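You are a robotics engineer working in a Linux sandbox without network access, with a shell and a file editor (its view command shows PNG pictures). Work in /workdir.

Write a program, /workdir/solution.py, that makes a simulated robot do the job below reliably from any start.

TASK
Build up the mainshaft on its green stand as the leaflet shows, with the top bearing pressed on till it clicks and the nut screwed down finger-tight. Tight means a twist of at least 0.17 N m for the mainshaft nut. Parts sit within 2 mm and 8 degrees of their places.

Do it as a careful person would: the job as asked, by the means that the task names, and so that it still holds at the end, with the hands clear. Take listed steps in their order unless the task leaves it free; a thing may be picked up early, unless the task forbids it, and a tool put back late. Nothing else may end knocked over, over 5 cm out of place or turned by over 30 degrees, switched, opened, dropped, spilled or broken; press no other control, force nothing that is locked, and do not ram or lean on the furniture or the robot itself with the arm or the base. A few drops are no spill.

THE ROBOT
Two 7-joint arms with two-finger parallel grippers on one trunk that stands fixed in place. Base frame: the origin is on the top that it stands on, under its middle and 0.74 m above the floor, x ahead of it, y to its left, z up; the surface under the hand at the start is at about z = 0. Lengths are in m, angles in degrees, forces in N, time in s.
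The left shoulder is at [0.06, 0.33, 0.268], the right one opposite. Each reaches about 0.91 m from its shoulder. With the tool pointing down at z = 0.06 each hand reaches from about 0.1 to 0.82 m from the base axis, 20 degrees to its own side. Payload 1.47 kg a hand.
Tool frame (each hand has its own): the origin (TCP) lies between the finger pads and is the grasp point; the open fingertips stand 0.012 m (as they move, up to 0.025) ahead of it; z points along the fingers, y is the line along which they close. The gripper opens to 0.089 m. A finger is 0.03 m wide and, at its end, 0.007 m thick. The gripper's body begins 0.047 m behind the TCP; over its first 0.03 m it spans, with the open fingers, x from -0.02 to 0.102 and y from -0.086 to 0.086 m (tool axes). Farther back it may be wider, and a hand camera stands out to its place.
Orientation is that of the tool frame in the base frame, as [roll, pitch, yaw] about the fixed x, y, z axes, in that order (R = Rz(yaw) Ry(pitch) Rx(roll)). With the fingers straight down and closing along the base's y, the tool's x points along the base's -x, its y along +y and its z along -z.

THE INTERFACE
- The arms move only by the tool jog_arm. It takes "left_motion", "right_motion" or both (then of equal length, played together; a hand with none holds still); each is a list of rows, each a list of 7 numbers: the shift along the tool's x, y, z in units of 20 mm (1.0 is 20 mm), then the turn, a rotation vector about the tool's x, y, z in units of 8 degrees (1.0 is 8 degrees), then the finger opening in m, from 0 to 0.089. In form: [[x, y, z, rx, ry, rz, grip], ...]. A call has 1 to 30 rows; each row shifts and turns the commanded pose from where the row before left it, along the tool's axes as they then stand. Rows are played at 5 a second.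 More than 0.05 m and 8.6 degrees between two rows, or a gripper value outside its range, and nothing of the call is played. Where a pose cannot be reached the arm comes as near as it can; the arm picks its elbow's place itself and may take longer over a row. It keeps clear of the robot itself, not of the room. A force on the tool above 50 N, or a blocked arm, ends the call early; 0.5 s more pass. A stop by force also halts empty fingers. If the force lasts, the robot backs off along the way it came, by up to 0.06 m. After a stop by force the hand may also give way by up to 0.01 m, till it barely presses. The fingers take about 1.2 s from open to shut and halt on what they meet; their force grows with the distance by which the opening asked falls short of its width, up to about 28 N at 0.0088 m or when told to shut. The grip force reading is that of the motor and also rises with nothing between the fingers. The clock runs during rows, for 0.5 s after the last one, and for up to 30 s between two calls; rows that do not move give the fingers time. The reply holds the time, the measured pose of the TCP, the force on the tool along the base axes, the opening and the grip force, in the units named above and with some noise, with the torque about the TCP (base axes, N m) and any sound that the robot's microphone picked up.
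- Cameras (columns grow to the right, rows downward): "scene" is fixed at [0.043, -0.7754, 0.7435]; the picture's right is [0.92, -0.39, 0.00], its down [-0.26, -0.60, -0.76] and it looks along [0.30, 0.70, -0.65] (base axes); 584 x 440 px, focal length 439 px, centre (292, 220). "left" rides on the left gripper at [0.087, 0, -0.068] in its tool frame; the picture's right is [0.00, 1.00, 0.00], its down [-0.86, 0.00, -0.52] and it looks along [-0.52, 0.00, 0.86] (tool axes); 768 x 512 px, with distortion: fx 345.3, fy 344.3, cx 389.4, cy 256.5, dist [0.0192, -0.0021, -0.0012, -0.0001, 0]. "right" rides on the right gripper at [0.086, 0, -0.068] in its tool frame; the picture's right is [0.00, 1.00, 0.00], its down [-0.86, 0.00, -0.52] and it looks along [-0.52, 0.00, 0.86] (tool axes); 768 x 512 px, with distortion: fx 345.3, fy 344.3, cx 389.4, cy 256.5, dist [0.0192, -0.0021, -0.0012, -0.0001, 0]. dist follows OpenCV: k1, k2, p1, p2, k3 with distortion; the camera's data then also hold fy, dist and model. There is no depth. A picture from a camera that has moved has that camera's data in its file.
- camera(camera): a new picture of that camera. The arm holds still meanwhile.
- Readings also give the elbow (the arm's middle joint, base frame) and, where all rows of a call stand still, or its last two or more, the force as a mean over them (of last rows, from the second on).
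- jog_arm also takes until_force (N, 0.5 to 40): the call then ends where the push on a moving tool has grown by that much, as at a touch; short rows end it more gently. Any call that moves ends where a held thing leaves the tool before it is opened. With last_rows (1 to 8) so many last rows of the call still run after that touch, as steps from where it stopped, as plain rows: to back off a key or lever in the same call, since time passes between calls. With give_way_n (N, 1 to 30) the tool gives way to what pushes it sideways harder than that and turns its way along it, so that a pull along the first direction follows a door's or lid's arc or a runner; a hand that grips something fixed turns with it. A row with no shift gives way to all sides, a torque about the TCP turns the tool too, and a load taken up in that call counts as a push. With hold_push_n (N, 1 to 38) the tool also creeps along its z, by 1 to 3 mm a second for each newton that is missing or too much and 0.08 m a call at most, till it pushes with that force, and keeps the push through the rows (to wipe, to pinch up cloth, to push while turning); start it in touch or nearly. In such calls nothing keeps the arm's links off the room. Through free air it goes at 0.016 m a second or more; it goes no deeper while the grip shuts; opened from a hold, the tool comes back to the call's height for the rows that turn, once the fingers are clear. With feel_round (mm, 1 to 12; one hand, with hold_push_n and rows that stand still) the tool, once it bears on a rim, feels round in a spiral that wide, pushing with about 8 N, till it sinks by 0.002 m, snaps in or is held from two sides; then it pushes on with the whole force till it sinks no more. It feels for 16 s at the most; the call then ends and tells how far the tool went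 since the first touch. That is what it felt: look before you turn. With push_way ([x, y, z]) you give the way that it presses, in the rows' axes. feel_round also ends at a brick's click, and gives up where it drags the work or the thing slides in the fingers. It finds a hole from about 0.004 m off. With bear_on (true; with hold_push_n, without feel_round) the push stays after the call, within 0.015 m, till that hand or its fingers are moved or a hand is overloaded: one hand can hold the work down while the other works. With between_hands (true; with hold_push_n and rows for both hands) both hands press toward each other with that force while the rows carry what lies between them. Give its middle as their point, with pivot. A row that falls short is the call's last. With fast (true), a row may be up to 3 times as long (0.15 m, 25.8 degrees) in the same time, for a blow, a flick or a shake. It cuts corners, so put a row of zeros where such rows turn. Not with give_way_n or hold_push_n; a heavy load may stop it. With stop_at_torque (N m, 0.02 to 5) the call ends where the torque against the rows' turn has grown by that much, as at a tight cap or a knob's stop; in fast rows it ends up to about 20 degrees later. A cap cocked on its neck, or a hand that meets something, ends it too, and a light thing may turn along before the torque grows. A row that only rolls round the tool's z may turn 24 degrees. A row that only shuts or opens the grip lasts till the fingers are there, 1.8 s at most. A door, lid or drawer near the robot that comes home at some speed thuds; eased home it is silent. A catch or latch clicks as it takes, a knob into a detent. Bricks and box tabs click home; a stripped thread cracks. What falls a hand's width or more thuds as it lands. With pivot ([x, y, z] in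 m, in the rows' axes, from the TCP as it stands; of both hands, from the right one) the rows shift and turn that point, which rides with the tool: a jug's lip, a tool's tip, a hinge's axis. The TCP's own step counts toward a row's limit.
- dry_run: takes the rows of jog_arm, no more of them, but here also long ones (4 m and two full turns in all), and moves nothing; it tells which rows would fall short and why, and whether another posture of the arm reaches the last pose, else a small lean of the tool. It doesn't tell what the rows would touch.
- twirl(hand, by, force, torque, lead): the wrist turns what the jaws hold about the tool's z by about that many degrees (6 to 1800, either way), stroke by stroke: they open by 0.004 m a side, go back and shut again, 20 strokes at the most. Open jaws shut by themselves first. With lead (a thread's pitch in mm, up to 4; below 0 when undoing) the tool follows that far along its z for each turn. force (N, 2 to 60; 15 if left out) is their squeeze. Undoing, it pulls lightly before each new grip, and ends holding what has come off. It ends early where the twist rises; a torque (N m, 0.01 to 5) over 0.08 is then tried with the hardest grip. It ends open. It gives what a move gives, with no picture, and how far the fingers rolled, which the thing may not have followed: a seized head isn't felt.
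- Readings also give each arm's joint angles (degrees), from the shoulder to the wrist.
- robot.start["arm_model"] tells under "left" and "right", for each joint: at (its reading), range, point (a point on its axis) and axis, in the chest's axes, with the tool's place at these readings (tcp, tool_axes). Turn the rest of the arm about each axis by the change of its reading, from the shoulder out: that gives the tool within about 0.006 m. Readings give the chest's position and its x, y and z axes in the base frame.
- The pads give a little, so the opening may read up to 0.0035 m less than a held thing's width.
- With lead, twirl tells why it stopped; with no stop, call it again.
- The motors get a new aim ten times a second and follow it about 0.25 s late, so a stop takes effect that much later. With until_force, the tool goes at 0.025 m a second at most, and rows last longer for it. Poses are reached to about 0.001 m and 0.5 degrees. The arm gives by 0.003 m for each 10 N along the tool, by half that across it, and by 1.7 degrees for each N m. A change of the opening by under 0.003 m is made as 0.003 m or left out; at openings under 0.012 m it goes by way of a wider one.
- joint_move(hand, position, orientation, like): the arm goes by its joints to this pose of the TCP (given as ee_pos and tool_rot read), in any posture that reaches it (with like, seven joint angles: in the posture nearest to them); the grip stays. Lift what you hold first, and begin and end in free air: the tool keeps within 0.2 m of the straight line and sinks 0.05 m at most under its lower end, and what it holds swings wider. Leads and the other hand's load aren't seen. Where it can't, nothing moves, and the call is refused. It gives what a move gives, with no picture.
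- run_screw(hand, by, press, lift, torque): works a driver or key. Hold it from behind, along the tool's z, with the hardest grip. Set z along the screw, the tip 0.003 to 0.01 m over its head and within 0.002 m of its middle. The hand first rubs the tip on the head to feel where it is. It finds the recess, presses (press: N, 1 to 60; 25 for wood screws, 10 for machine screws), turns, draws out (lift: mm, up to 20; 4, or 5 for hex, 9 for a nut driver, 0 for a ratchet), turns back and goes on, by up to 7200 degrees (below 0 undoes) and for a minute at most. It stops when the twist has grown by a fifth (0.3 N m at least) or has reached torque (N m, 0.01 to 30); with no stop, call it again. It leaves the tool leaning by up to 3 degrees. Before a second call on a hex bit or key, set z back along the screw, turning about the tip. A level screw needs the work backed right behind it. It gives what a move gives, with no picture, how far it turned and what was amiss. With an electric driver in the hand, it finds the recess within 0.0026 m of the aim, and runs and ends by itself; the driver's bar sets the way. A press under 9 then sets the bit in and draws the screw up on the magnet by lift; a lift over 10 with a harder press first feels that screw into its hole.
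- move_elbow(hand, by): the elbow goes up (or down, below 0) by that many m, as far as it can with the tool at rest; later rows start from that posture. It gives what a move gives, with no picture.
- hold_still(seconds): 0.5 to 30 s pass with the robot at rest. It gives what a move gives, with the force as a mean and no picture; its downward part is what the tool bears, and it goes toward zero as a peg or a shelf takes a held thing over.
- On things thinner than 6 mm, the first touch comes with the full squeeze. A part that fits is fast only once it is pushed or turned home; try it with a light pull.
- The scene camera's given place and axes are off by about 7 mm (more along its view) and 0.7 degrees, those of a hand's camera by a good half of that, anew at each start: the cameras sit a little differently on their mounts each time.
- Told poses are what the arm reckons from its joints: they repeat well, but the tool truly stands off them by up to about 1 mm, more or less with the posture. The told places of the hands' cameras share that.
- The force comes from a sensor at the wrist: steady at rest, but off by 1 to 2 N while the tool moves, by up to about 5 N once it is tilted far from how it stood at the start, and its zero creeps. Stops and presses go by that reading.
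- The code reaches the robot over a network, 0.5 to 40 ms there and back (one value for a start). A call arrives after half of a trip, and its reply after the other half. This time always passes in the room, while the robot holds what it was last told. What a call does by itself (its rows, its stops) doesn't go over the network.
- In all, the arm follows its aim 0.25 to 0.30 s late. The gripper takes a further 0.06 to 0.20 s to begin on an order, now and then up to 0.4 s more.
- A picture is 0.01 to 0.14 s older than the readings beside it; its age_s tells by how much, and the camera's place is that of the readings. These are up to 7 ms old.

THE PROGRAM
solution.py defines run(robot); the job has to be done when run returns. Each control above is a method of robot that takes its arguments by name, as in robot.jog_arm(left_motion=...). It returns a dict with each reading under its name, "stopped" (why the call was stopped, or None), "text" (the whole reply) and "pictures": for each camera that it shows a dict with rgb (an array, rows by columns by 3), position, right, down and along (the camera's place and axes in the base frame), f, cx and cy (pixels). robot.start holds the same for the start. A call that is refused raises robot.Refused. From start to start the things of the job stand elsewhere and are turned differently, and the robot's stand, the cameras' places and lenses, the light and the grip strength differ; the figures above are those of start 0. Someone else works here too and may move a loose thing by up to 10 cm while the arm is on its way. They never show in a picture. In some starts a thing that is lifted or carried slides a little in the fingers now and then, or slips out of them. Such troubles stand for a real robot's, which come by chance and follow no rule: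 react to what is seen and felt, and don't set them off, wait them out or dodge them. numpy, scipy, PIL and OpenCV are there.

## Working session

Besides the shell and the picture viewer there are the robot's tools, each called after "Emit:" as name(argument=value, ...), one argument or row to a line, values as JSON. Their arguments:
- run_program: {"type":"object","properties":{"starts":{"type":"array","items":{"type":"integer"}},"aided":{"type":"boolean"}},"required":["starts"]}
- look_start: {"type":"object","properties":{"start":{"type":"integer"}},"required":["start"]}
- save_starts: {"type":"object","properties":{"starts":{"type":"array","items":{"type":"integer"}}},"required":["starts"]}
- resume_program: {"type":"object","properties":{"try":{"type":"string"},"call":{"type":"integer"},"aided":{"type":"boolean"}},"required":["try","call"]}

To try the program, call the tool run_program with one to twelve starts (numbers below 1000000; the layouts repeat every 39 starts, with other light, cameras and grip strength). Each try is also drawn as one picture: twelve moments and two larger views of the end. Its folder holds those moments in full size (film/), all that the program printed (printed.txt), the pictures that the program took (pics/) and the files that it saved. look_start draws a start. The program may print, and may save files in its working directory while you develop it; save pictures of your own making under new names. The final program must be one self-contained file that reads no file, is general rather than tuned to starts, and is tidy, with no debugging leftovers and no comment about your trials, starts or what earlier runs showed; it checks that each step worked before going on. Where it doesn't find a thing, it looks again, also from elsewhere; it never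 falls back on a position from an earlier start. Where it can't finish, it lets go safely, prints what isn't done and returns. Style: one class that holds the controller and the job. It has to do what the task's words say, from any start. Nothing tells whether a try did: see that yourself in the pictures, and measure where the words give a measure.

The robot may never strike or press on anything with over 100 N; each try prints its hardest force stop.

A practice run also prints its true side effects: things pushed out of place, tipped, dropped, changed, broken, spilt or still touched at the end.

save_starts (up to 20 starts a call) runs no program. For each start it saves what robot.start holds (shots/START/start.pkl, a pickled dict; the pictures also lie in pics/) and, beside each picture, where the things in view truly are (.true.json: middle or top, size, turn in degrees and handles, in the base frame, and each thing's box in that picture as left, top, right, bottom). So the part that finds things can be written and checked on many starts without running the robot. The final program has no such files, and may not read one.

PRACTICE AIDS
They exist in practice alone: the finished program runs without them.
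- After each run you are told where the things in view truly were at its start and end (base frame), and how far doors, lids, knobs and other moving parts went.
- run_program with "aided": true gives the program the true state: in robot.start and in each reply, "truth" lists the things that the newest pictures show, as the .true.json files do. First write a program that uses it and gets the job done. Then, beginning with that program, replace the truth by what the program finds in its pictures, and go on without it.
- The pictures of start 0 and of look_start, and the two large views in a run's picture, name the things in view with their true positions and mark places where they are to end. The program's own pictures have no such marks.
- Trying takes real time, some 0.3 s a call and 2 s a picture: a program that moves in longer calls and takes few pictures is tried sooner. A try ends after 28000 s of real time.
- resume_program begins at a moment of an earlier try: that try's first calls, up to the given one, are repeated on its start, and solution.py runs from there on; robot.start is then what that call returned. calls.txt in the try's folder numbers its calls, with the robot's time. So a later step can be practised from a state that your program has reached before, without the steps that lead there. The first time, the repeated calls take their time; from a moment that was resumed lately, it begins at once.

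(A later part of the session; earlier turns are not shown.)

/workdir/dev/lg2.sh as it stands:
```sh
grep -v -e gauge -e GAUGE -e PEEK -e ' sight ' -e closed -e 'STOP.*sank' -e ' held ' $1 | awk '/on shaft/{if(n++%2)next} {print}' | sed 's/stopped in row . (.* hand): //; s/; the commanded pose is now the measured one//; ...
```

Emit:
run_program(
  starts=[106,79,91,99,100,104,113,116,80,88,82,87],
)

```text
start 106: the program ran to its end; ended at 1161 s after 794 calls; force stops 0; side effects: none; picture: runs/029_start106/film.png
truly, at the start (base frame, m): copper thrust ring middle [0.196, -0.36, 0.019], turned -88.0 degrees; needle bearing middle [0.08, 0.108, 0.013], turned -134.0 degrees; red-ringed gear middle [0.367, 0.033, 0.022], turned -122.0 degrees; brass synchro ring middle [0.187, -0.138, 0.02], turned -57.0 degrees; synchro hub middle [0.202, -0.64, 0.009], turned 13.0 degrees; grooved shift sleeve middle [0.35, -0.155, 0.021], turned -152.0 degrees; brass synchro ring middle [0.284, -0.442, 0.02], turned -22.0 degrees; needle bearing middle [0.055, -0.413, 0.013], turned 33.0 degrees; blue-ringed gear middle [0.325, -0.297, 0.017], turned 63.0 degrees; yellow-ringed gear middle [0.054, -0.11, 0.009], turned -171.0 degrees; distance sleeve middle [0.319, -0.063, 0.015], turned 55.0 degrees; green-ringed gear middle [0.389, -0.417, 0.017], turned -78.0 degrees; black lock washer middle [0.272, 0.032, 0.019], turned 53.0 degrees; mainshaft bearing middle [0.319, -0.644, 0.007], turned -92.0 degrees; mainshaft nut middle [0.144, -0.222, 0.007], turned -65.0 degrees; mainshaft leaflet middle [0.543, -0.2, 0.133], turned -88.0 degrees
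truly, at the end (base frame, m): red-ringed gear middle [0.231, -0.25, 0.071], turned -76.0 degrees; grooved shift sleeve middle [0.23, -0.25, 0.093], turned -162.0 degrees; brass synchro ring middle [0.23, -0.249, 0.105], turned 27.0 degrees; blue-ringed gear middle [0.23, -0.25, 0.115], turned 84.0 degrees; yellow-ringed gear middle [0.23, -0.25, 0.137], turned 87.0 degrees; distance sleeve middle [0.23, -0.25, 0.151], turned 31.0 degrees; green-ringed gear middle [0.23, -0.25, 0.165], turned -28.0 degrees; black lock washer middle [0.231, -0.25, 0.189], turned 40.0 degrees; mainshaft bearing middle [0.23, -0.25, 0.18], turned -42.0 degrees; mainshaft nut middle [0.23, -0.25, 0.197], turned -119.0 degrees; right gear board middle [0.284, -0.442, 0.009], turned -88.0 degrees
needed []

start 79: the program ran to its end; ended at 1259 s after 893 calls; force stops 0; side effects: none; picture: runs/029_start79/film.png
truly, at the start (base frame, m): copper thrust ring middle [0.227, -0.116, 0.019], turned -91.0 degrees; needle bearing middle [0.513, 0.258, 0.013], turned -29.0 degrees; red-ringed gear middle [0.39, 0.294, 0.022], turned -84.0 degrees; brass synchro ring middle [0.24, 0.12, 0.02], turned -57.0 degrees; synchro hub middle [0.427, 0.025, 0.009], turned 11.0 degrees; grooved shift sleeve middle [0.389, 0.182, 0.021], turned -144.0 degrees; brass synchro ring middle [0.311, -0.203, 0.02], turned -25.0 degrees; needle bearing middle [0.414, -0.065, 0.017], turned -133.0 degrees; blue-ringed gear middle [0.17, -0.249, 0.018], turned 2.0 degrees; yellow-ringed gear middle [0.216, 0.308, 0.018], turned 15.0 degrees; distance sleeve middle [0.278, 0.044, 0.016], turned 175.0 degrees; green-ringed gear middle [0.482, -0.368, 0.008], turned 138.0 degrees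; black lock washer middle [0.325, 0.29, 0.019], turned 53.0 degrees; mainshaft bearing middle [0.304, -0.411, 0.007], turned -126.0 degrees; mainshaft nut middle [0.107, -0.007, 0.007], turned 30.0 degrees; mainshaft leaflet middle [0.61, -0.051, 0.133], turned -87.0 degrees
truly, at the end (base frame, m): red-ringed gear middle [0.281, 0.0, 0.071], turned -43.0 degrees; grooved shift sleeve middle [0.28, 0.0, 0.093], turned -174.0 degrees; brass synchro ring middle [0.28, -0.001, 0.105], turned 5.0 degrees; blue-ringed gear middle [0.279, -0.001, 0.115], turned -76.0 degrees; yellow-ringed gear middle [0.28, 0.0, 0.137], turned 90.0 degrees; distance sleeve middle [0.28, 0.0, 0.151], turned 160.0 degrees; green-ringed gear middle [0.28, 0.0, 0.165], turned -153.0 degrees; black lock washer middle [0.28, 0.0, 0.189], turned -24.0 degrees; mainshaft bearing middle [0.28, 0.0, 0.18], turned -40.0 degrees; wooden gear block middle [0.26, 0.41, 0.013], turned -90.0 degrees
needed []

start 91: the program ran to its end; ended at 1391 s after 930 calls; force stops 0; side effects: none; picture: runs/029_start91/film.png
truly, at the start (base frame, m): copper thrust ring middle [0.24, -0.22, 0.019], turned -90.0 degrees; needle bearing middle [0.104, 0.2, 0.013], turned -79.0 degrees; red-ringed gear middle [0.416, 0.186, 0.022], turned 126.0 degrees; brass synchro ring middle [0.24, 0.02, 0.02], turned -57.0 degrees; synchro hub middle [0.149, -0.095, 0.009], turned -91.0 degrees; grooved shift sleeve middle [0.43, -0.115, 0.012], turned 31.0 degrees; brass synchro ring middle [0.325, -0.305, 0.02], turned -24.0 degrees; needle bearing middle [0.13, -0.39, 0.013], turned 175.0 degrees; blue-ringed gear middle [0.274, -0.4, 0.022], turned -35.0 degrees; yellow-ringed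 gear middle [0.331, 0.105, 0.018], turned 104.0 degrees; distance sleeve middle [0.337, -0.005, 0.015], turned -39.0 degrees; green-ringed gear middle [0.316, -0.184, 0.017], turned 32.0 degrees; black lock washer middle [0.325, 0.19, 0.019], turned 53.0 degrees; mainshaft bearing middle [0.402, -0.483, 0.007], turned -176.0 degrees; mainshaft nut middle [0.145, 0.055, 0.007], turned 20.0 degrees; left gear board middle [0.325, 0.105, 0.009], turned -90.0 degrees
truly, at the end (base frame, m): red-ringed gear middle [0.28, -0.099, 0.071], turned 117.0 degrees; brass synchro ring middle [0.28, -0.1, 0.105], turned -88.0 degrees; grooved shift sleeve middle [0.28, -0.099, 0.093], turned 39.0 degrees; blue-ringed gear middle [0.28, -0.1, 0.115], turned 20.0 degrees; yellow-ringed gear middle [0.28, -0.1, 0.137], turned 89.0 degrees; distance sleeve middle [0.28, -0.1, 0.151], turned -59.0 degrees; green-ringed gear middle [0.28, -0.1, 0.165], turned 149.0 degrees; black lock washer middle [0.279, -0.1, 0.189], turned 26.0 degrees; mainshaft bearing middle [0.28, -0.1, 0.18], turned -174.0 degrees; mainshaft nut middle [0.28, -0.1, 0.197], turned 58.0 degrees; pump cover middle [0.29, 0.48, 0.069], turned -90.0 degrees; brass wear plate middle [0.29, 0.48, 0.055], turned -90.0 degrees
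needed []

start 99: the program ran to its end; ended at 1287 s after 875 calls; force stops 0; side effects: none; picture: runs/029_start99/film.png
truly, at the start (base frame, m): copper thrust ring middle [0.24, -0.02, 0.019], turned -90.0 degrees; needle bearing middle [0.089, 0.162, 0.013], turned 120.0 degrees; brass synchro ring middle [0.24, 0.22, 0.02], turned -57.0 degrees; synchro hub middle [0.256, -0.181, 0.018], turned 154.0 degrees; grooved shift sleeve middle [0.362, 0.118, 0.012], turned -19.0 degrees; brass synchro ring middle [0.325, -0.105, 0.02], turned -24.0 degrees; needle bearing middle [0.132, -0.209, 0.013], turned 171.0 degrees; blue-ringed gear middle [0.369, -0.187, 0.022], turned -176.0 degrees; yellow-ringed gear middle [0.4, 0.218, 0.018], turned 120.0 degrees; distance sleeve middle [0.123, 0.222, 0.006], turned -2.0 degrees; green-ringed gear middle [0.142, 0.089, 0.008], turned -117.0 degrees; black lock washer middle [0.325, 0.39, 0.019], turned 53.0 degrees; mainshaft bearing middle [0.28, -0.325, 0.007], turned 20.0 degrees; mainshaft nut middle [0.366, 0.049, 0.007], turned 9.0 degrees; mainshaft leaflet middle [0.605, 0.067, 0.133], turned -87.0 degrees
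truly, at the end (base frame, m): red-ringed gear middle [0.28, 0.1, 0.071], turned -58.0 degrees; brass synchro ring middle [0.28, 0.099, 0.105], turned -91.0 degrees; grooved shift sleeve middle [0.28, 0.1, 0.093], turned -27.0 degrees; blue-ringed gear middle [0.28, 0.099, 0.115], turned -151.0 degrees; yellow-ringed gear middle [0.28, 0.1, 0.137], turned 88.0 degrees; distance sleeve middle [0.28, 0.1, 0.151], turned 58.0 degrees; green-ringed gear middle [0.28, 0.1, 0.165], turned -153.0 degrees; black lock washer middle [0.28, 0.1, 0.189], turned -1.0 degrees; mainshaft bearing middle [0.28, 0.1, 0.18], turned 34.0 degrees; mainshaft nut middle [0.28, 0.1, 0.197], turned -23.0 degrees; pump gear middle [0.26, 0.51, 0.036], turned -90.0 degrees; wooden gear block middle [0.26, 0.51, 0.013], turned -90.0 degrees
needed []

start 100: the program ran to its end; ended at 1172 s after 806 calls; force stops 0; side effects: none; picture: runs/029_start100/film.png
truly, at the start (base frame, m): copper thrust ring middle [0.24, -0.32, 0.019], turned -90.0 degrees; needle bearing middle [0.108, 0.121, 0.013], turned -167.0 degrees; red-ringed gear middle [0.443, -0.092, 0.022], turned 9.0 degrees; brass synchro ring middle [0.243, -0.076, 0.02], turned -57.0 degrees; synchro hub middle [0.436, -0.465, 0.018], turned -28.0 degrees; brass synchro ring middle [0.325, -0.405, 0.02], turned -24.0 degrees; needle bearing middle [0.347, -0.603, 0.013], turned 80.0 degrees; blue-ringed gear middle [0.41, -0.197, 0.013], turned -57.0 degrees; yellow-ringed gear middle [0.166, -0.159, 0.009], turned -84.0 degrees; distance sleeve middle [0.463, 0.071, 0.011], turned 106.0 degrees; green-ringed gear middle [0.317, -0.509, 0.017], turned 16.0 degrees; black lock washer middle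 [0.327, 0.094, 0.019], turned 53.0 degrees; mainshaft bearing middle [0.232, -0.425, 0.016], turned -130.0 degrees; mainshaft nut middle [0.212, -0.236, 0.007], turned 107.0 degrees; right gear board middle [0.325, -0.405, 0.009], turned -90.0 degrees
truly, at the end (base frame, m): red-ringed gear middle [0.279, -0.201, 0.071], turned 25.0 degrees; grooved shift sleeve middle [0.28, -0.2, 0.093], turned 5.0 degrees; brass synchro ring middle [0.279, -0.199, 0.105], turned 7.0 degrees; blue-ringed gear middle [0.28, -0.199, 0.115], turned -68.0 degrees; yellow-ringed gear middle [0.28, -0.2, 0.137], turned -89.0 degrees; distance sleeve middle [0.28, -0.2, 0.151], turned -164.0 degrees; green-ringed gear middle [0.28, -0.2, 0.165], turned 151.0 degrees; black lock washer middle [0.28, -0.199, 0.189], turned 25.0 degrees; mainshaft bearing middle [0.28, -0.2, 0.18], turned -82.0 degrees; mainshaft nut middle [0.28, -0.2, 0.197], turned 174.0 degrees
needed []

start 104: the program ran to its end; ended at 1265 s after 846 calls; force stops 0; side effects: none; picture: runs/029_start104/film.png
truly, at the start (base frame, m): copper thrust ring middle [0.211, -0.079, 0.019], turned -95.0 degrees; needle bearing middle [0.404, 0.13, 0.018], turned 56.0 degrees; red-ringed gear middle [0.388, 0.206, 0.022], turned 24.0 degrees; brass synchro ring middle [0.19, 0.17, 0.02], turned -57.0 degrees; synchro hub middle [0.397, -0.219, 0.018], turned 145.0 degrees; grooved shift sleeve middle [0.275, 0.17, 0.021], turned -35.0 degrees; brass synchro ring middle [0.289, -0.172, 0.02], turned -29.0 degrees; needle bearing middle [0.322, -0.311, 0.018], turned 136.0 degrees; blue-ringed gear middle [0.17, -0.193, 0.022], turned -39.0 degrees; yellow-ringed gear middle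 [0.119, 0.025, 0.009], turned -86.0 degrees; distance sleeve middle [0.157, 0.326, 0.015], turned -63.0 degrees; green-ringed gear middle [0.3, -0.066, 0.017], turned 57.0 degrees; black lock washer middle [0.275, 0.34, 0.019], turned 53.0 degrees; mainshaft bearing middle [0.113, -0.09, 0.007], turned 101.0 degrees; mainshaft nut middle [0.34, 0.03, 0.007], turned -176.0 degrees
truly, at the end (base frame, m): red-ringed gear middle [0.23, 0.05, 0.071], turned -7.0 degrees; grooved shift sleeve middle [0.229, 0.05, 0.093], turned -48.0 degrees; brass synchro ring middle [0.231, 0.05, 0.105], turned 2.0 degrees; blue-ringed gear middle [0.231, 0.05, 0.115], turned -82.0 degrees; yellow-ringed gear middle [0.23, 0.05, 0.137], turned -91.0 degrees; distance sleeve middle [0.23, 0.05, 0.151], turned -47.0 degrees; green-ringed gear middle [0.23, 0.05, 0.165], turned 91.0 degrees; black lock washer middle [0.23, 0.05, 0.189], turned 42.0 degrees; mainshaft bearing middle [0.23, 0.05, 0.18], turned 129.0 degrees; mainshaft nut middle [0.23, 0.05, 0.197], turned 138.0 degrees
needed []

start 113: the program ran to its end; ended at 1205 s after 810 calls; force stops 0; side effects: none; picture: runs/029_start113/film.png
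truly, at the start (base frame, m): copper thrust ring middle [0.24, -0.12, 0.019], turned -90.0 degrees; needle bearing middle [0.125, 0.16, 0.013], turned -48.0 degrees; red-ringed gear middle [0.432, 0.291, 0.022], turned 96.0 degrees; brass synchro ring middle [0.24, 0.12, 0.02], turned -57.0 degrees; synchro hub middle [0.418, -0.119, 0.018], turned 1.0 degrees; grooved shift sleeve middle [0.166, -0.014, 0.012], turned 75.0 degrees; brass synchro ring middle [0.325, -0.205, 0.02], turned -24.0 degrees; needle bearing middle [0.292, -0.064, 0.017], turned -167.0 degrees; blue-ringed gear middle [0.131, -0.116, 0.013], turned 142.0 degrees; yellow-ringed gear middle [0.37, 0.027, 0.009], turned 132.0 degrees; distance sleeve middle [0.152, 0.278, 0.006], turned 116.0 degrees; green-ringed gear middle [0.446, -0.193, 0.017], turned 172.0 degrees; black lock washer middle [0.325, 0.29, 0.019], turned 53.0 degrees; mainshaft bearing middle [0.406, -0.376, 0.007], turned -177.0 degrees; mainshaft nut middle [0.38, -0.048, 0.007], turned 8.0 degrees; right gear board middle [0.325, -0.205, 0.009], turned -90.0 degrees
truly, at the end (base frame, m): red-ringed gear middle [0.281, -0.001, 0.071], turned 67.0 degrees; grooved shift sleeve middle [0.28, -0.001, 0.093], turned 73.0 degrees; brass synchro ring middle [0.28, 0.0, 0.105], turned 9.0 degrees; blue-ringed gear middle [0.28, 0.001, 0.115], turned 161.0 degrees; yellow-ringed gear middle [0.28, 0.0, 0.137], turned 87.0 degrees; distance sleeve middle [0.281, 0.0, 0.151], turned 82.0 degrees; green-ringed gear middle [0.28, 0.0, 0.165], turned -149.0 degrees; black lock washer middle [0.279, 0.001, 0.189], turned -22.0 degrees; mainshaft bearing middle [0.28, 0.0, 0.18], turned -103.0 degrees; mainshaft nut middle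 [0.28, 0.0, 0.197], turned 43.0 degrees; flange nut middle [0.29, 0.636, 0.082], turned -90.0 degrees; pump cover middle [0.29, 0.58, 0.069], turned -90.0 degrees; brass wear plate middle [0.29, 0.58, 0.055], turned -90.0 degrees; flange nut middle [0.29, 0.524, 0.082], turned -90.0 degrees; pump gear middle [0.26, 0.41, 0.036], turned -90.0 degrees; wooden gear block middle [0.26, 0.41, 0.013], turned -90.0 degrees
needed []

start 116: the program ran to its end; ended at 1388 s after 944 calls; force stops 0; side effects: none; picture: runs/029_start116/film.png
truly, at the start (base frame, m): copper thrust ring middle [0.213, -0.242, 0.019], turned -97.0 degrees; needle bearing middle [0.424, 0.092, 0.022], turned -34.0 degrees; red-ringed gear middle [0.43, 0.167, 0.022], turned 47.0 degrees; brass synchro ring middle [0.233, 0.028, 0.02], turned -59.0 degrees; synchro hub middle [0.398, -0.327, 0.018], turned 49.0 degrees; grooved shift sleeve middle [0.303, 0.12, 0.021], turned 167.0 degrees; brass synchro ring middle [0.287, -0.337, 0.02], turned -31.0 degrees; needle bearing middle [0.141, -0.382, 0.017], turned -174.0 degrees; blue-ringed gear middle [0.158, -0.108, 0.013], turned 90.0 degrees; yellow-ringed gear middle [0.389, -0.128, 0.009], turned -72.0 degrees; distance sleeve middle [0.211, 0.108, 0.015], turned -34.0 degrees; green-ringed gear middle [0.392, -0.428, 0.017], turned 52.0 degrees; black lock washer middle [0.324, 0.195, 0.019], turned 51.0 degrees; mainshaft nut middle [0.363, -0.059, 0.007], turned -42.0 degrees; left gear board middle [0.321, 0.11, 0.009], turned -92.0 degrees; right gear board middle [0.287, -0.337, 0.009], turned -97.0 degrees
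truly, at the end (base frame, m): red-ringed gear middle [0.281, -0.099, 0.071], turned 38.0 degrees; brass synchro ring middle [0.28, -0.1, 0.105], turned -88.0 degrees; grooved shift sleeve middle [0.28, -0.099, 0.093], turned 153.0 degrees; blue-ringed gear middle [0.28, -0.1, 0.115], turned 91.0 degrees; yellow-ringed gear middle [0.28, -0.1, 0.137], turned -91.0 degrees; distance sleeve middle [0.28, -0.1, 0.151], turned -64.0 degrees; green-ringed gear middle [0.28, -0.1, 0.165], turned 87.0 degrees; black lock washer middle [0.28, -0.1, 0.189], turned 43.0 degrees; mainshaft bearing middle [0.28, -0.1, 0.18], turned 120.0 degrees; mainshaft nut middle [0.28, -0.1, 0.197], turned -28.0 degrees
needed []

start 80: the program ran to its end; ended at 1173 s after 811 calls; force stops 0; side effects: none; picture: runs/029_start80/film.png
truly, at the start (base frame, m): copper thrust ring middle [0.24, -0.02, 0.019], turned -90.0 degrees; needle bearing middle [0.455, 0.114, 0.013], turned -21.0 degrees; red-ringed gear middle [0.125, 0.107, 0.013], turned 48.0 degrees; brass synchro ring middle [0.244, 0.219, 0.02], turned -60.0 degrees; synchro hub middle [0.136, -0.084, 0.009], turned 108.0 degrees; grooved shift sleeve middle [0.238, 0.384, 0.021], turned 81.0 degrees; brass synchro ring middle [0.325, -0.105, 0.02], turned -24.0 degrees; needle bearing middle [0.106, 0.004, 0.013], turned 102.0 degrees; blue-ringed gear middle [0.053, -0.161, 0.013], turned -4.0 degrees; yellow-ringed gear middle [0.312, 0.298, 0.018], turned 78.0 degrees; distance sleeve middle [0.428, 0.213, 0.015], turned -68.0 degrees; green-ringed gear middle [0.382, 0.084, 0.008], turned 152.0 degrees; black lock washer middle [0.337, 0.385, 0.019], turned 50.0 degrees; mainshaft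 bearing middle [0.187, -0.324, 0.007], turned 0.0 degrees; mainshaft nut middle [0.162, 0.186, 0.007], turned 45.0 degrees; right gear board middle [0.325, -0.105, 0.009], turned -90.0 degrees
truly, at the end (base frame, m): red-ringed gear middle [0.279, 0.101, 0.071], turned 46.0 degrees; brass synchro ring middle [0.28, 0.1, 0.105], turned -85.0 degrees; grooved shift sleeve middle [0.279, 0.1, 0.093], turned 26.0 degrees; blue-ringed gear middle [0.28, 0.1, 0.115], turned -6.0 degrees; yellow-ringed gear middle [0.28, 0.1, 0.137], turned 31.0 degrees; distance sleeve middle [0.281, 0.1, 0.151], turned -79.0 degrees; green-ringed gear middle [0.28, 0.1, 0.165], turned 149.0 degrees; black lock washer middle [0.28, 0.1, 0.189], turned 30.0 degrees; mainshaft bearing middle [0.28, 0.1, 0.18], turned 177.0 degrees; mainshaft nut middle [0.28, 0.1, 0.197], turned 19.0 degrees; flange nut middle [0.29, 0.736, 0.082], turned -90.0 degrees; pump cover middle [0.29, 0.68, 0.069], turned -90.0 degrees
needed []

start 88: the program ran to its end; ended at 1273 s after 816 calls; force stops 0; side effects: none; picture: runs/029_start88/film.png
truly, at the start (base frame, m): copper thrust ring middle [0.24, -0.07, 0.019], turned -90.0 degrees; needle bearing middle [0.452, 0.084, 0.013], turned 115.0 degrees; red-ringed gear middle [0.484, 0.321, 0.019], turned -121.0 degrees; brass synchro ring middle [0.255, 0.177, 0.02], turned -59.0 degrees; synchro hub middle [0.075, -0.216, 0.009], turned -113.0 degrees; grooved shift sleeve middle [0.371, 0.244, 0.021], turned -102.0 degrees; brass synchro ring middle [0.325, -0.155, 0.02], turned -24.0 degrees; needle bearing middle [0.204, -0.317, 0.013], turned 0.0 degrees; blue-ringed gear middle [0.335, -0.046, 0.022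], turned 130.0 degrees; yellow-ringed gear middle [0.196, 0.061, 0.009], turned 19.0 degrees; distance sleeve middle [0.177, 0.265, 0.006], turned 76.0 degrees; green-ringed gear middle [0.375, 0.038, 0.008], turned -39.0 degrees; black lock washer middle [0.346, 0.343, 0.019], turned 51.0 degrees; mainshaft bearing middle [0.068, -0.122, 0.007], turned 63.0 degrees; mainshaft nut middle [0.282, 0.304, 0.016], turned -34.0 degrees; right gear board middle [0.325, -0.155, 0.009], turned -90.0 degrees
truly, at the end (base frame, m): red-ringed gear middle [0.281, 0.05, 0.071], turned 113.0 degrees; grooved shift sleeve middle [0.28, 0.05, 0.093], turned -125.0 degrees; brass synchro ring middle [0.281, 0.049, 0.105], turned 50.0 degrees; blue-ringed gear middle [0.281, 0.049, 0.115], turned 113.0 degrees; yellow-ringed gear middle [0.28, 0.05, 0.137], turned 90.0 degrees; green-ringed gear middle [0.28, 0.05, 0.165], turned -30.0 degrees; black lock washer middle [0.28, 0.05, 0.189], turned 45.0 degrees; mainshaft bearing middle [0.28, 0.05, 0.18], turned 112.0 degrees; mainshaft nut middle [0.28, 0.05, 0.197], turned -84.0 degrees; wooden gear block middle [0.26, 0.46, 0.013], turned -90.0 degrees
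needed []

start 82: the program ran to its end; ended at 1179 s after 788 calls; force stops 0; side effects: none; picture: runs/029_start82/film.png
truly, at the start (base frame, m): copper thrust ring middle [0.24, -0.22, 0.019], turned -90.0 degrees; red-ringed gear middle [0.429, 0.19, 0.022], turned 107.0 degrees; brass synchro ring middle [0.25, 0.021, 0.02], turned -59.0 degrees; synchro hub middle [0.136, -0.479, 0.009], turned 108.0 degrees; grooved shift sleeve middle [0.169, -0.12, 0.012], turned 104.0 degrees; brass synchro ring middle [0.325, -0.305, 0.02], turned -24.0 degrees; needle bearing middle [0.286, -0.519, 0.013], turned 174.0 degrees; blue-ringed gear middle [0.103, -0.242, 0.013], turned 83.0 degrees; yellow-ringed gear middle [0.416, -0.078, 0.009], turned -144.0 degrees; distance sleeve middle [0.203, 0.19, 0.011], turned 123.0 degrees; green-ringed gear middle [0.396, -0.181, 0.017], turned 159.0 degrees; black lock washer middle [0.34, 0.188, 0.019], turned 51.0 degrees; mainshaft bearing middle [0.408, -0.433, 0.015], turned -18.0 degrees; mainshaft nut middle [0.451, 0.011, 0.016], turned -106.0 degrees; left gear board middle [0.338, 0.103, 0.009], turned -92.0 degrees; mainshaft leaflet middle [0.608, -0.08, 0.133], turned -85.0 degrees
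truly, at the end (base frame, m): red-ringed gear middle [0.28, -0.101, 0.071], turned 88.0 degrees; brass synchro ring middle [0.28, -0.1, 0.105], turned -88.0 degrees; grooved shift sleeve middle [0.28, -0.1, 0.093], turned 87.0 degrees; blue-ringed gear middle [0.28, -0.1, 0.115], turned 3.0 degrees; yellow-ringed gear middle [0.28, -0.1, 0.137], turned -149.0 degrees; distance sleeve middle [0.28, -0.1, 0.151], turned 29.0 degrees; green-ringed gear middle [0.28, -0.1, 0.165], turned 149.0 degrees; black lock washer middle [0.28, -0.1, 0.189], turned 36.0 degrees; mainshaft bearing middle [0.28, -0.1, 0.18], turned 95.0 degrees; mainshaft nut middle [0.28, -0.1, 0.197], turned -125.0 degrees; pump cover middle [0.29, 0.48, 0.069], turned -90.0 degrees
needed []

start 87: the program ran to its end; ended at 1259 s after 855 calls; force stops 0; side effects: none; picture: runs/029_start87/film.png
truly, at the start (base frame, m): copper thrust ring middle [0.19, -0.47, 0.019], turned -90.0 degrees; needle bearing middle [0.318, -0.24, 0.022], turned -85.0 degrees; red-ringed gear middle [0.36, -0.145, 0.022], turned -68.0 degrees; brass synchro ring middle [0.19, -0.23, 0.02], turned -57.0 degrees; synchro hub middle [0.186, -0.73, 0.009], turned 0.0 degrees; grooved shift sleeve middle [0.001, -0.195, 0.012], turned -107.0 degrees; brass synchro ring middle [0.275, -0.555, 0.02], turned -24.0 degrees; needle bearing middle [0.386, -0.628, 0.022], turned -82.0 degrees; blue-ringed gear middle [0.277, -0.455, 0.022], turned 2.0 degrees; yellow-ringed gear middle [0.327, -0.349, 0.009], turned 92.0 degrees; green-ringed gear middle [0.4, -0.373, 0.008], turned -174.0 degrees; black lock washer middle [0.275, -0.06, 0.019], turned 53.0 degrees; mainshaft bearing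 middle [0.068, -0.71, 0.007], turned -100.0 degrees; mainshaft nut middle [0.458, -0.076, 0.007], turned -72.0 degrees; red scrap tin middle [0.34, 0.065, 0.018], turned -90.0 degrees
truly, at the end (base frame, m): red-ringed gear middle [0.23, -0.349, 0.071], turned -103.0 degrees; grooved shift sleeve middle [0.23, -0.35, 0.093], turned 80.0 degrees; brass synchro ring middle [0.23, -0.35, 0.105], turned -62.0 degrees; blue-ringed gear middle [0.23, -0.35, 0.115], turned 32.0 degrees; yellow-ringed gear middle [0.23, -0.35, 0.137], turned 93.0 degrees; distance sleeve middle [0.23, -0.35, 0.151], turned -122.0 degrees; black lock washer middle [0.231, -0.35, 0.189], turned 23.0 degrees; pump cover middle [0.24, 0.23, 0.069], turned -90.0 degrees; brass wear plate middle [0.24, 0.23, 0.055], turned -90.0 degrees; right gear board middle [0.275, -0.555, 0.009], turned -90.0 degrees; oil pump leaflet middle [0.569, 0.23, 0.133], turned -90.0 degrees; flange nut middle [0.24, 0.174, 0.082], turned -90.0 degrees
needed []
```

```bash
cd /workdir; for d in runs/029_*; do echo $d $(tail -2 $d/log.txt | cut -c1-60) M$(grep -c Mishap $d/log.txt) T$(grep -c 'take off' $d/log.txt) P$(grep -c 'put down' $d/log.txt) N$(grep -c 'no way' $d/log.txt); done
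```

```text
runs/029_start100 The mainshaft is built up, with the bearing pressed home and real 1494 sim 1171.7 M1 T0 P1 N1
runs/029_start104 The mainshaft is built up, with the bearing pressed home and real 1632 sim 1264.9 M1 T0 P1 N11
runs/029_start106 The mainshaft is built up, with the bearing pressed home and real 1501 sim 1161.3 M1 T1 P3 N5
runs/029_start113 The mainshaft is built up, with the bearing pressed home and real 1588 sim 1204.7 M1 T0 P2 N12
runs/029_start116 The mainshaft is built up, with the bearing pressed home and real 1718 sim 1388.2 M6 T0 P1 N22
runs/029_start79 The mainshaft is built up, with the bearing pressed home and real 1624 sim 1259.3 M1 T0 P2 N5
runs/029_start80 The mainshaft is built up, with the bearing pressed home and real 1492 sim 1172.8 M1 T0 P0 N0
runs/029_start82 The mainshaft is built up, with the bearing pressed home and real 1553 sim 1179.5 M1 T0 P1 N3
runs/029_start87 The mainshaft is built up, with the bearing pressed home and real 1628 sim 1259.0 M1 T2 P1 N1
runs/029_start88 The mainshaft is built up, with the bearing pressed home and real 1647 sim 1273.2 M1 T2 P0 N0
runs/029_start91 The mainshaft is built up, with the bearing pressed home and real 1870 sim 1391.3 M3 T0 P1 N2
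runs/029_start99 The mainshaft is built up, with the bearing pressed home and real 1594 sim 1286.8 M0 T3 P1 N5
```

```bash
cd /workdir && for d in runs/029_*; do echo "## $d: $(grep Mishap $d/log.txt | sed 's/Mishap: //' | tr '\n' ' ')"; done | cut -c1-330; grep -h heard runs/029*/log.txt | sed 's/\] .*//' | sort | uniq -c; grep -h STOP runs/029*/log.txt | sed 's/STOP [0-9.]* //; s/row [0-9]*//; s/;.*//' | sort | uniq -c | cut -c1-150
```

```text
## runs/029_start100: the green-ringed gear is not where it was seen. 
## runs/029_start104: the needle bearing is not where it was seen. 
## runs/029_start106: the yellow-ringed gear is not where it was seen. 
## runs/029_start113: no way was found to put the needle bearing down. 
## runs/029_start116: the shaft cannot be looked at. the shaft cannot be looked at. the shaft cannot be looked at. the shaft cannot be looked at. no way was found to the needle bearing. the mainshaft bearing slipped out of the fingers. 
## runs/029_start79: the distance sleeve is not where it was seen. 
## runs/029_start80: the lock washer slipped out of the fingers. 
## runs/029_start82: no way was found to put the blue-ringed gear down. 
## runs/029_start87: the brass synchro ring does not sit well in the fingers. 
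## runs/029_start88: the brass synchro ring slipped out of the fingers. 
## runs/029_start91: the brass synchro ring slipped out of the fingers. the mainshaft bearing is not where it was seen. the mainshaft bearing slipped out of the fingers. 
## runs/029_start99: 
     12    ['heard: snap'
      1    ['heard: thud'
      1   pressed l 229.7 46.5 212.8  F [-6.1, 4.1, 27.2
      1   pressed l 281.9 49.3 212.8  F [-2.5, 7.8, 26.8
      1   pressed r 231.4 -249.7 212.3  F [-6.0, -8.0, 25.6
      1   pressed r 231.4 -349.3 212.5  F [-8.2, 2.4, 25.6
      1   pressed r 279.1 102.2 212.2  F [-6.5, -6.3, 26.6
      1   pressed r 279.9 101.9 212.8  F [-4.7, -8.1, 26.7
      1   pressed r 280.0 -98.9 212.3  F [-7.7, -3.5, 25.7
      1   pressed r 280.6 -98.0 212.5  F [-6.9, -3.3, 26.8
      1   pressed r 281.0 1.3 212.8  F [-6.1, -7.5, 27.5
      1   pressed r 281.3 -200.2 212.0  F [-4.5, -5.5, 22.3
      1   pressed r 281.8 -99.1 212.9  F [-1.4, -8.1, 24.6
      1   pressed r 282.8 1.4 212.5  F [-2.6, -7.0, 25.2
      1   stopped (left hand): the held thing left the tool
      1   stopped (right hand): the held thing left the tool
      7   stopped in  (left hand): it sank and bears again, or is held from two sides
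      1   stopped in  (left hand): the held thing left the tool
      3   stopped in  (right hand): it sank and bears again, or is held from two sides
      3   stopped in  (right hand): the held thing left the tool
     12   the twist at the wrist rose to the torque asked for
```

```bash
cd /workdir && awk '/^== /{p=0} /== needle/{p=1} p' runs/029_start116/log.txt | grep -v -e gauge -e GAUGE -e '^survey' | sed 's/stopped in row . (.* hand): //' | cut -c1-130 | head -90
```

```text
== needle 153.7
plan left 120 0 0.018 0.16 [ 33.   2.   0. 133.  -0.  45. -27.]
  #5 sight needle [425.1  93.5  21.1] tilt 0 score 0.85
  #6 sight needle [424.5  93.5  21.2] tilt 1 score 0.86
  closed l 425.0 91.9 46.7  F [-0.1, -0.1, 1.0] 0.0 w 0.0308 28.0 
  #7 held needle [280.7 -99.6 261.1] tilt 1 score 0.76
     held [-1.1 -0.  24.7] -> [-1.2 -0.  25.4] pitch 0.1 -> -0.6
  lower 126.7 -> 125.9 l 280.8 -100.8 164.3  F [-1.9, 1.3, 0.1] 0.0 w 0.0308 27.8 
  #8 on shaft -1.9 0.3/0.59 needle [ 280.6 -100.    69.1] tilt 1 score 0.59
  #9 on shaft -1.9 0.3/0.59 needle [ 280.6 -100.    69.1] tilt 1 score 0.59
== needle 527.4
no way True right [-51. -25.  28. 160.   5.  81. 160.]
no way True right [-53. -12.  30. 154.   1.  83. 166.]
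plan right 330 -62 0.018 3.85 [-89. -28.  52. 157.  16.  85. 148.]
  #34 sight needle [ 140.7 -381.4   16.8] tilt 23 score 0.84
  #35 sight needle [ 140.4 -381.7   17. ] tilt 23 score 0.86
  touch 0.0 r 150.5 -392.3 46.2  F [-0.2, 0.9, 0.7] 0.07 w 0.0488 0.0 ["right hand out of reach, approached as far as the arm can:
no way True right [-51. -23.  28. 159.   4.  81. 162.]
no way True right [-89. -26.  53. 156.  15.  84. 150.]
no way True right [-75. -11.  -2. 157.  12.  83. 161.]
no way True right [-24. -20.   0. 159.  -3.  81. 171.]
no way True right [-46. -13. -32. 158.   7.  82. 166.]
no way True right [  39.  -34.  -50.  160.  -24.   87. -165.]
no way True right [ -0.  -7. -75. 152.   7.  85. 167.]
no way True right [-91. -19.  27. 158.  15.  84. 155.]
no way True right [-105.   -2.   30.  152.   12.   86.  160.]
no way True right [  47.  -13.  -28.  158.  -18.   85. -169.]
no way True right [  75.  -20.  -56.  158.  -24.   89. -161.]
no way True right [-98.  -2.  -3. 156.  16.  86. 162.]
Mishap: no way was found to the needle bearing.
== needle 600.3
  bearing 144 -454 12 t15 1.11; yellow 389 -128 8 t0 0.92; blue 158 -108 12 t0 0.90; green 392 -428 16 t0 0.86; washer 324 195 19 
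no way True right [-51. -22.  28. 159.   4.  81. 162.]
no way True right [-63. -16.  -1. 158.   9.  82. 162.]
no way True right [-45. -12. -32. 157.   8.  83. 166.]
no way True right [-104.  -12.   28.  157.   16.   85.  157.]
no way True right [  39.  -33.  -50.  160.  -24.   87. -166.]
no way True right [-24. -19.   0. 159.  -3.  81. 170.]
no way True right [  2.  -5. -77. 151.   8.  86. 165.]
plan right 330 -70 0.018 4.93 [ -5.  -6. -31. 150.  -1.  86. 170.]
  #36 sight needle [ 140.3 -381.1   16.4] tilt 22 score 0.86
  #37 sight needle [ 140.4 -381.3   16.5] tilt 22 score 0.87
  closed r 151.5 -391.7 39.7  F [-0.7, 1.0, 0.8] 0.07 w 0.0308 28.0 
  put down pitch -70 r 351.3 83.3 38.5 TOUCH F [-0.2, -1.1, 0.6] 0.13 w 0.0308 27.9 
plan left 135 0 0.018 0.17 [ 39.  -4.   0. 140.  -0.  44.  -6.]
  #38 sight needle [371.4  76.2  22.6] tilt 1 score 0.89
  #39 sight needle [371.4  76.5  21.8] tilt 0 score 0.92
  closed l 371.1 77.0 46.9  F [-0.2, -0.3, 0.9] 0.0 w 0.0308 27.9 
  #40 held needle [279.9 -98.4 261.1] tilt 1 score 0.77
     held [ 0.6  0.  24.9] -> [-0.1 -0.  25. ] pitch -0.0 -> -0.4
  lower 127.0 -> 127.7 l 279.3 -100.0 165.7  F [0.2, -0.3, 0.0] 0.01 w 0.0308 28.2 
  #41 on shaft 1.2 0.5/0.51 needle [280.4 -99.5 116.2] tilt 1 score 0.51
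  #42 on shaft 1.2 0.5/0.51 needle [280.4 -99.5 116.2] tilt 1 score 0.51
```

```bash
cd /workdir; ls; wc -l src/*.py; cat dev/mk.py
```

```text
dev
m.png
m2.png
mont.py
o0.txt
o1.txt
p.txt
pics
runs
shots
solution.py
src
start0
t.py
t2.py
t_list.py
  127 src/a_head.py
  325 src/b_motion.py
  163 src/c1_views.py
   76 src/c2_calib.py
  109 src/c3_fit.py
  270 src/c4_find.py
  117 src/d_grasp.py
  427 src/e_job.py
 1614 total
import sys,os,re
src=''.join(open(f'/workdir/src/{f}').read() for f in sorted(os.listdir('/workdir/src')) if f.endswith('.py'))
if sys.argv[1]=='final':
    src=''.join(l for l in src.splitlines(True) if '# DEBUG' not in l)
else:
    src=src.replace('\ndef run(robot)','\ndef plain_run(robot)')+open(f'/workdir/dev/{sys.argv[1]}.py').read()
compile(src,'solution.py','exec')
open('/workdir/solution.py','w').write(src); print(len(src.splitlines()),'lines')
```

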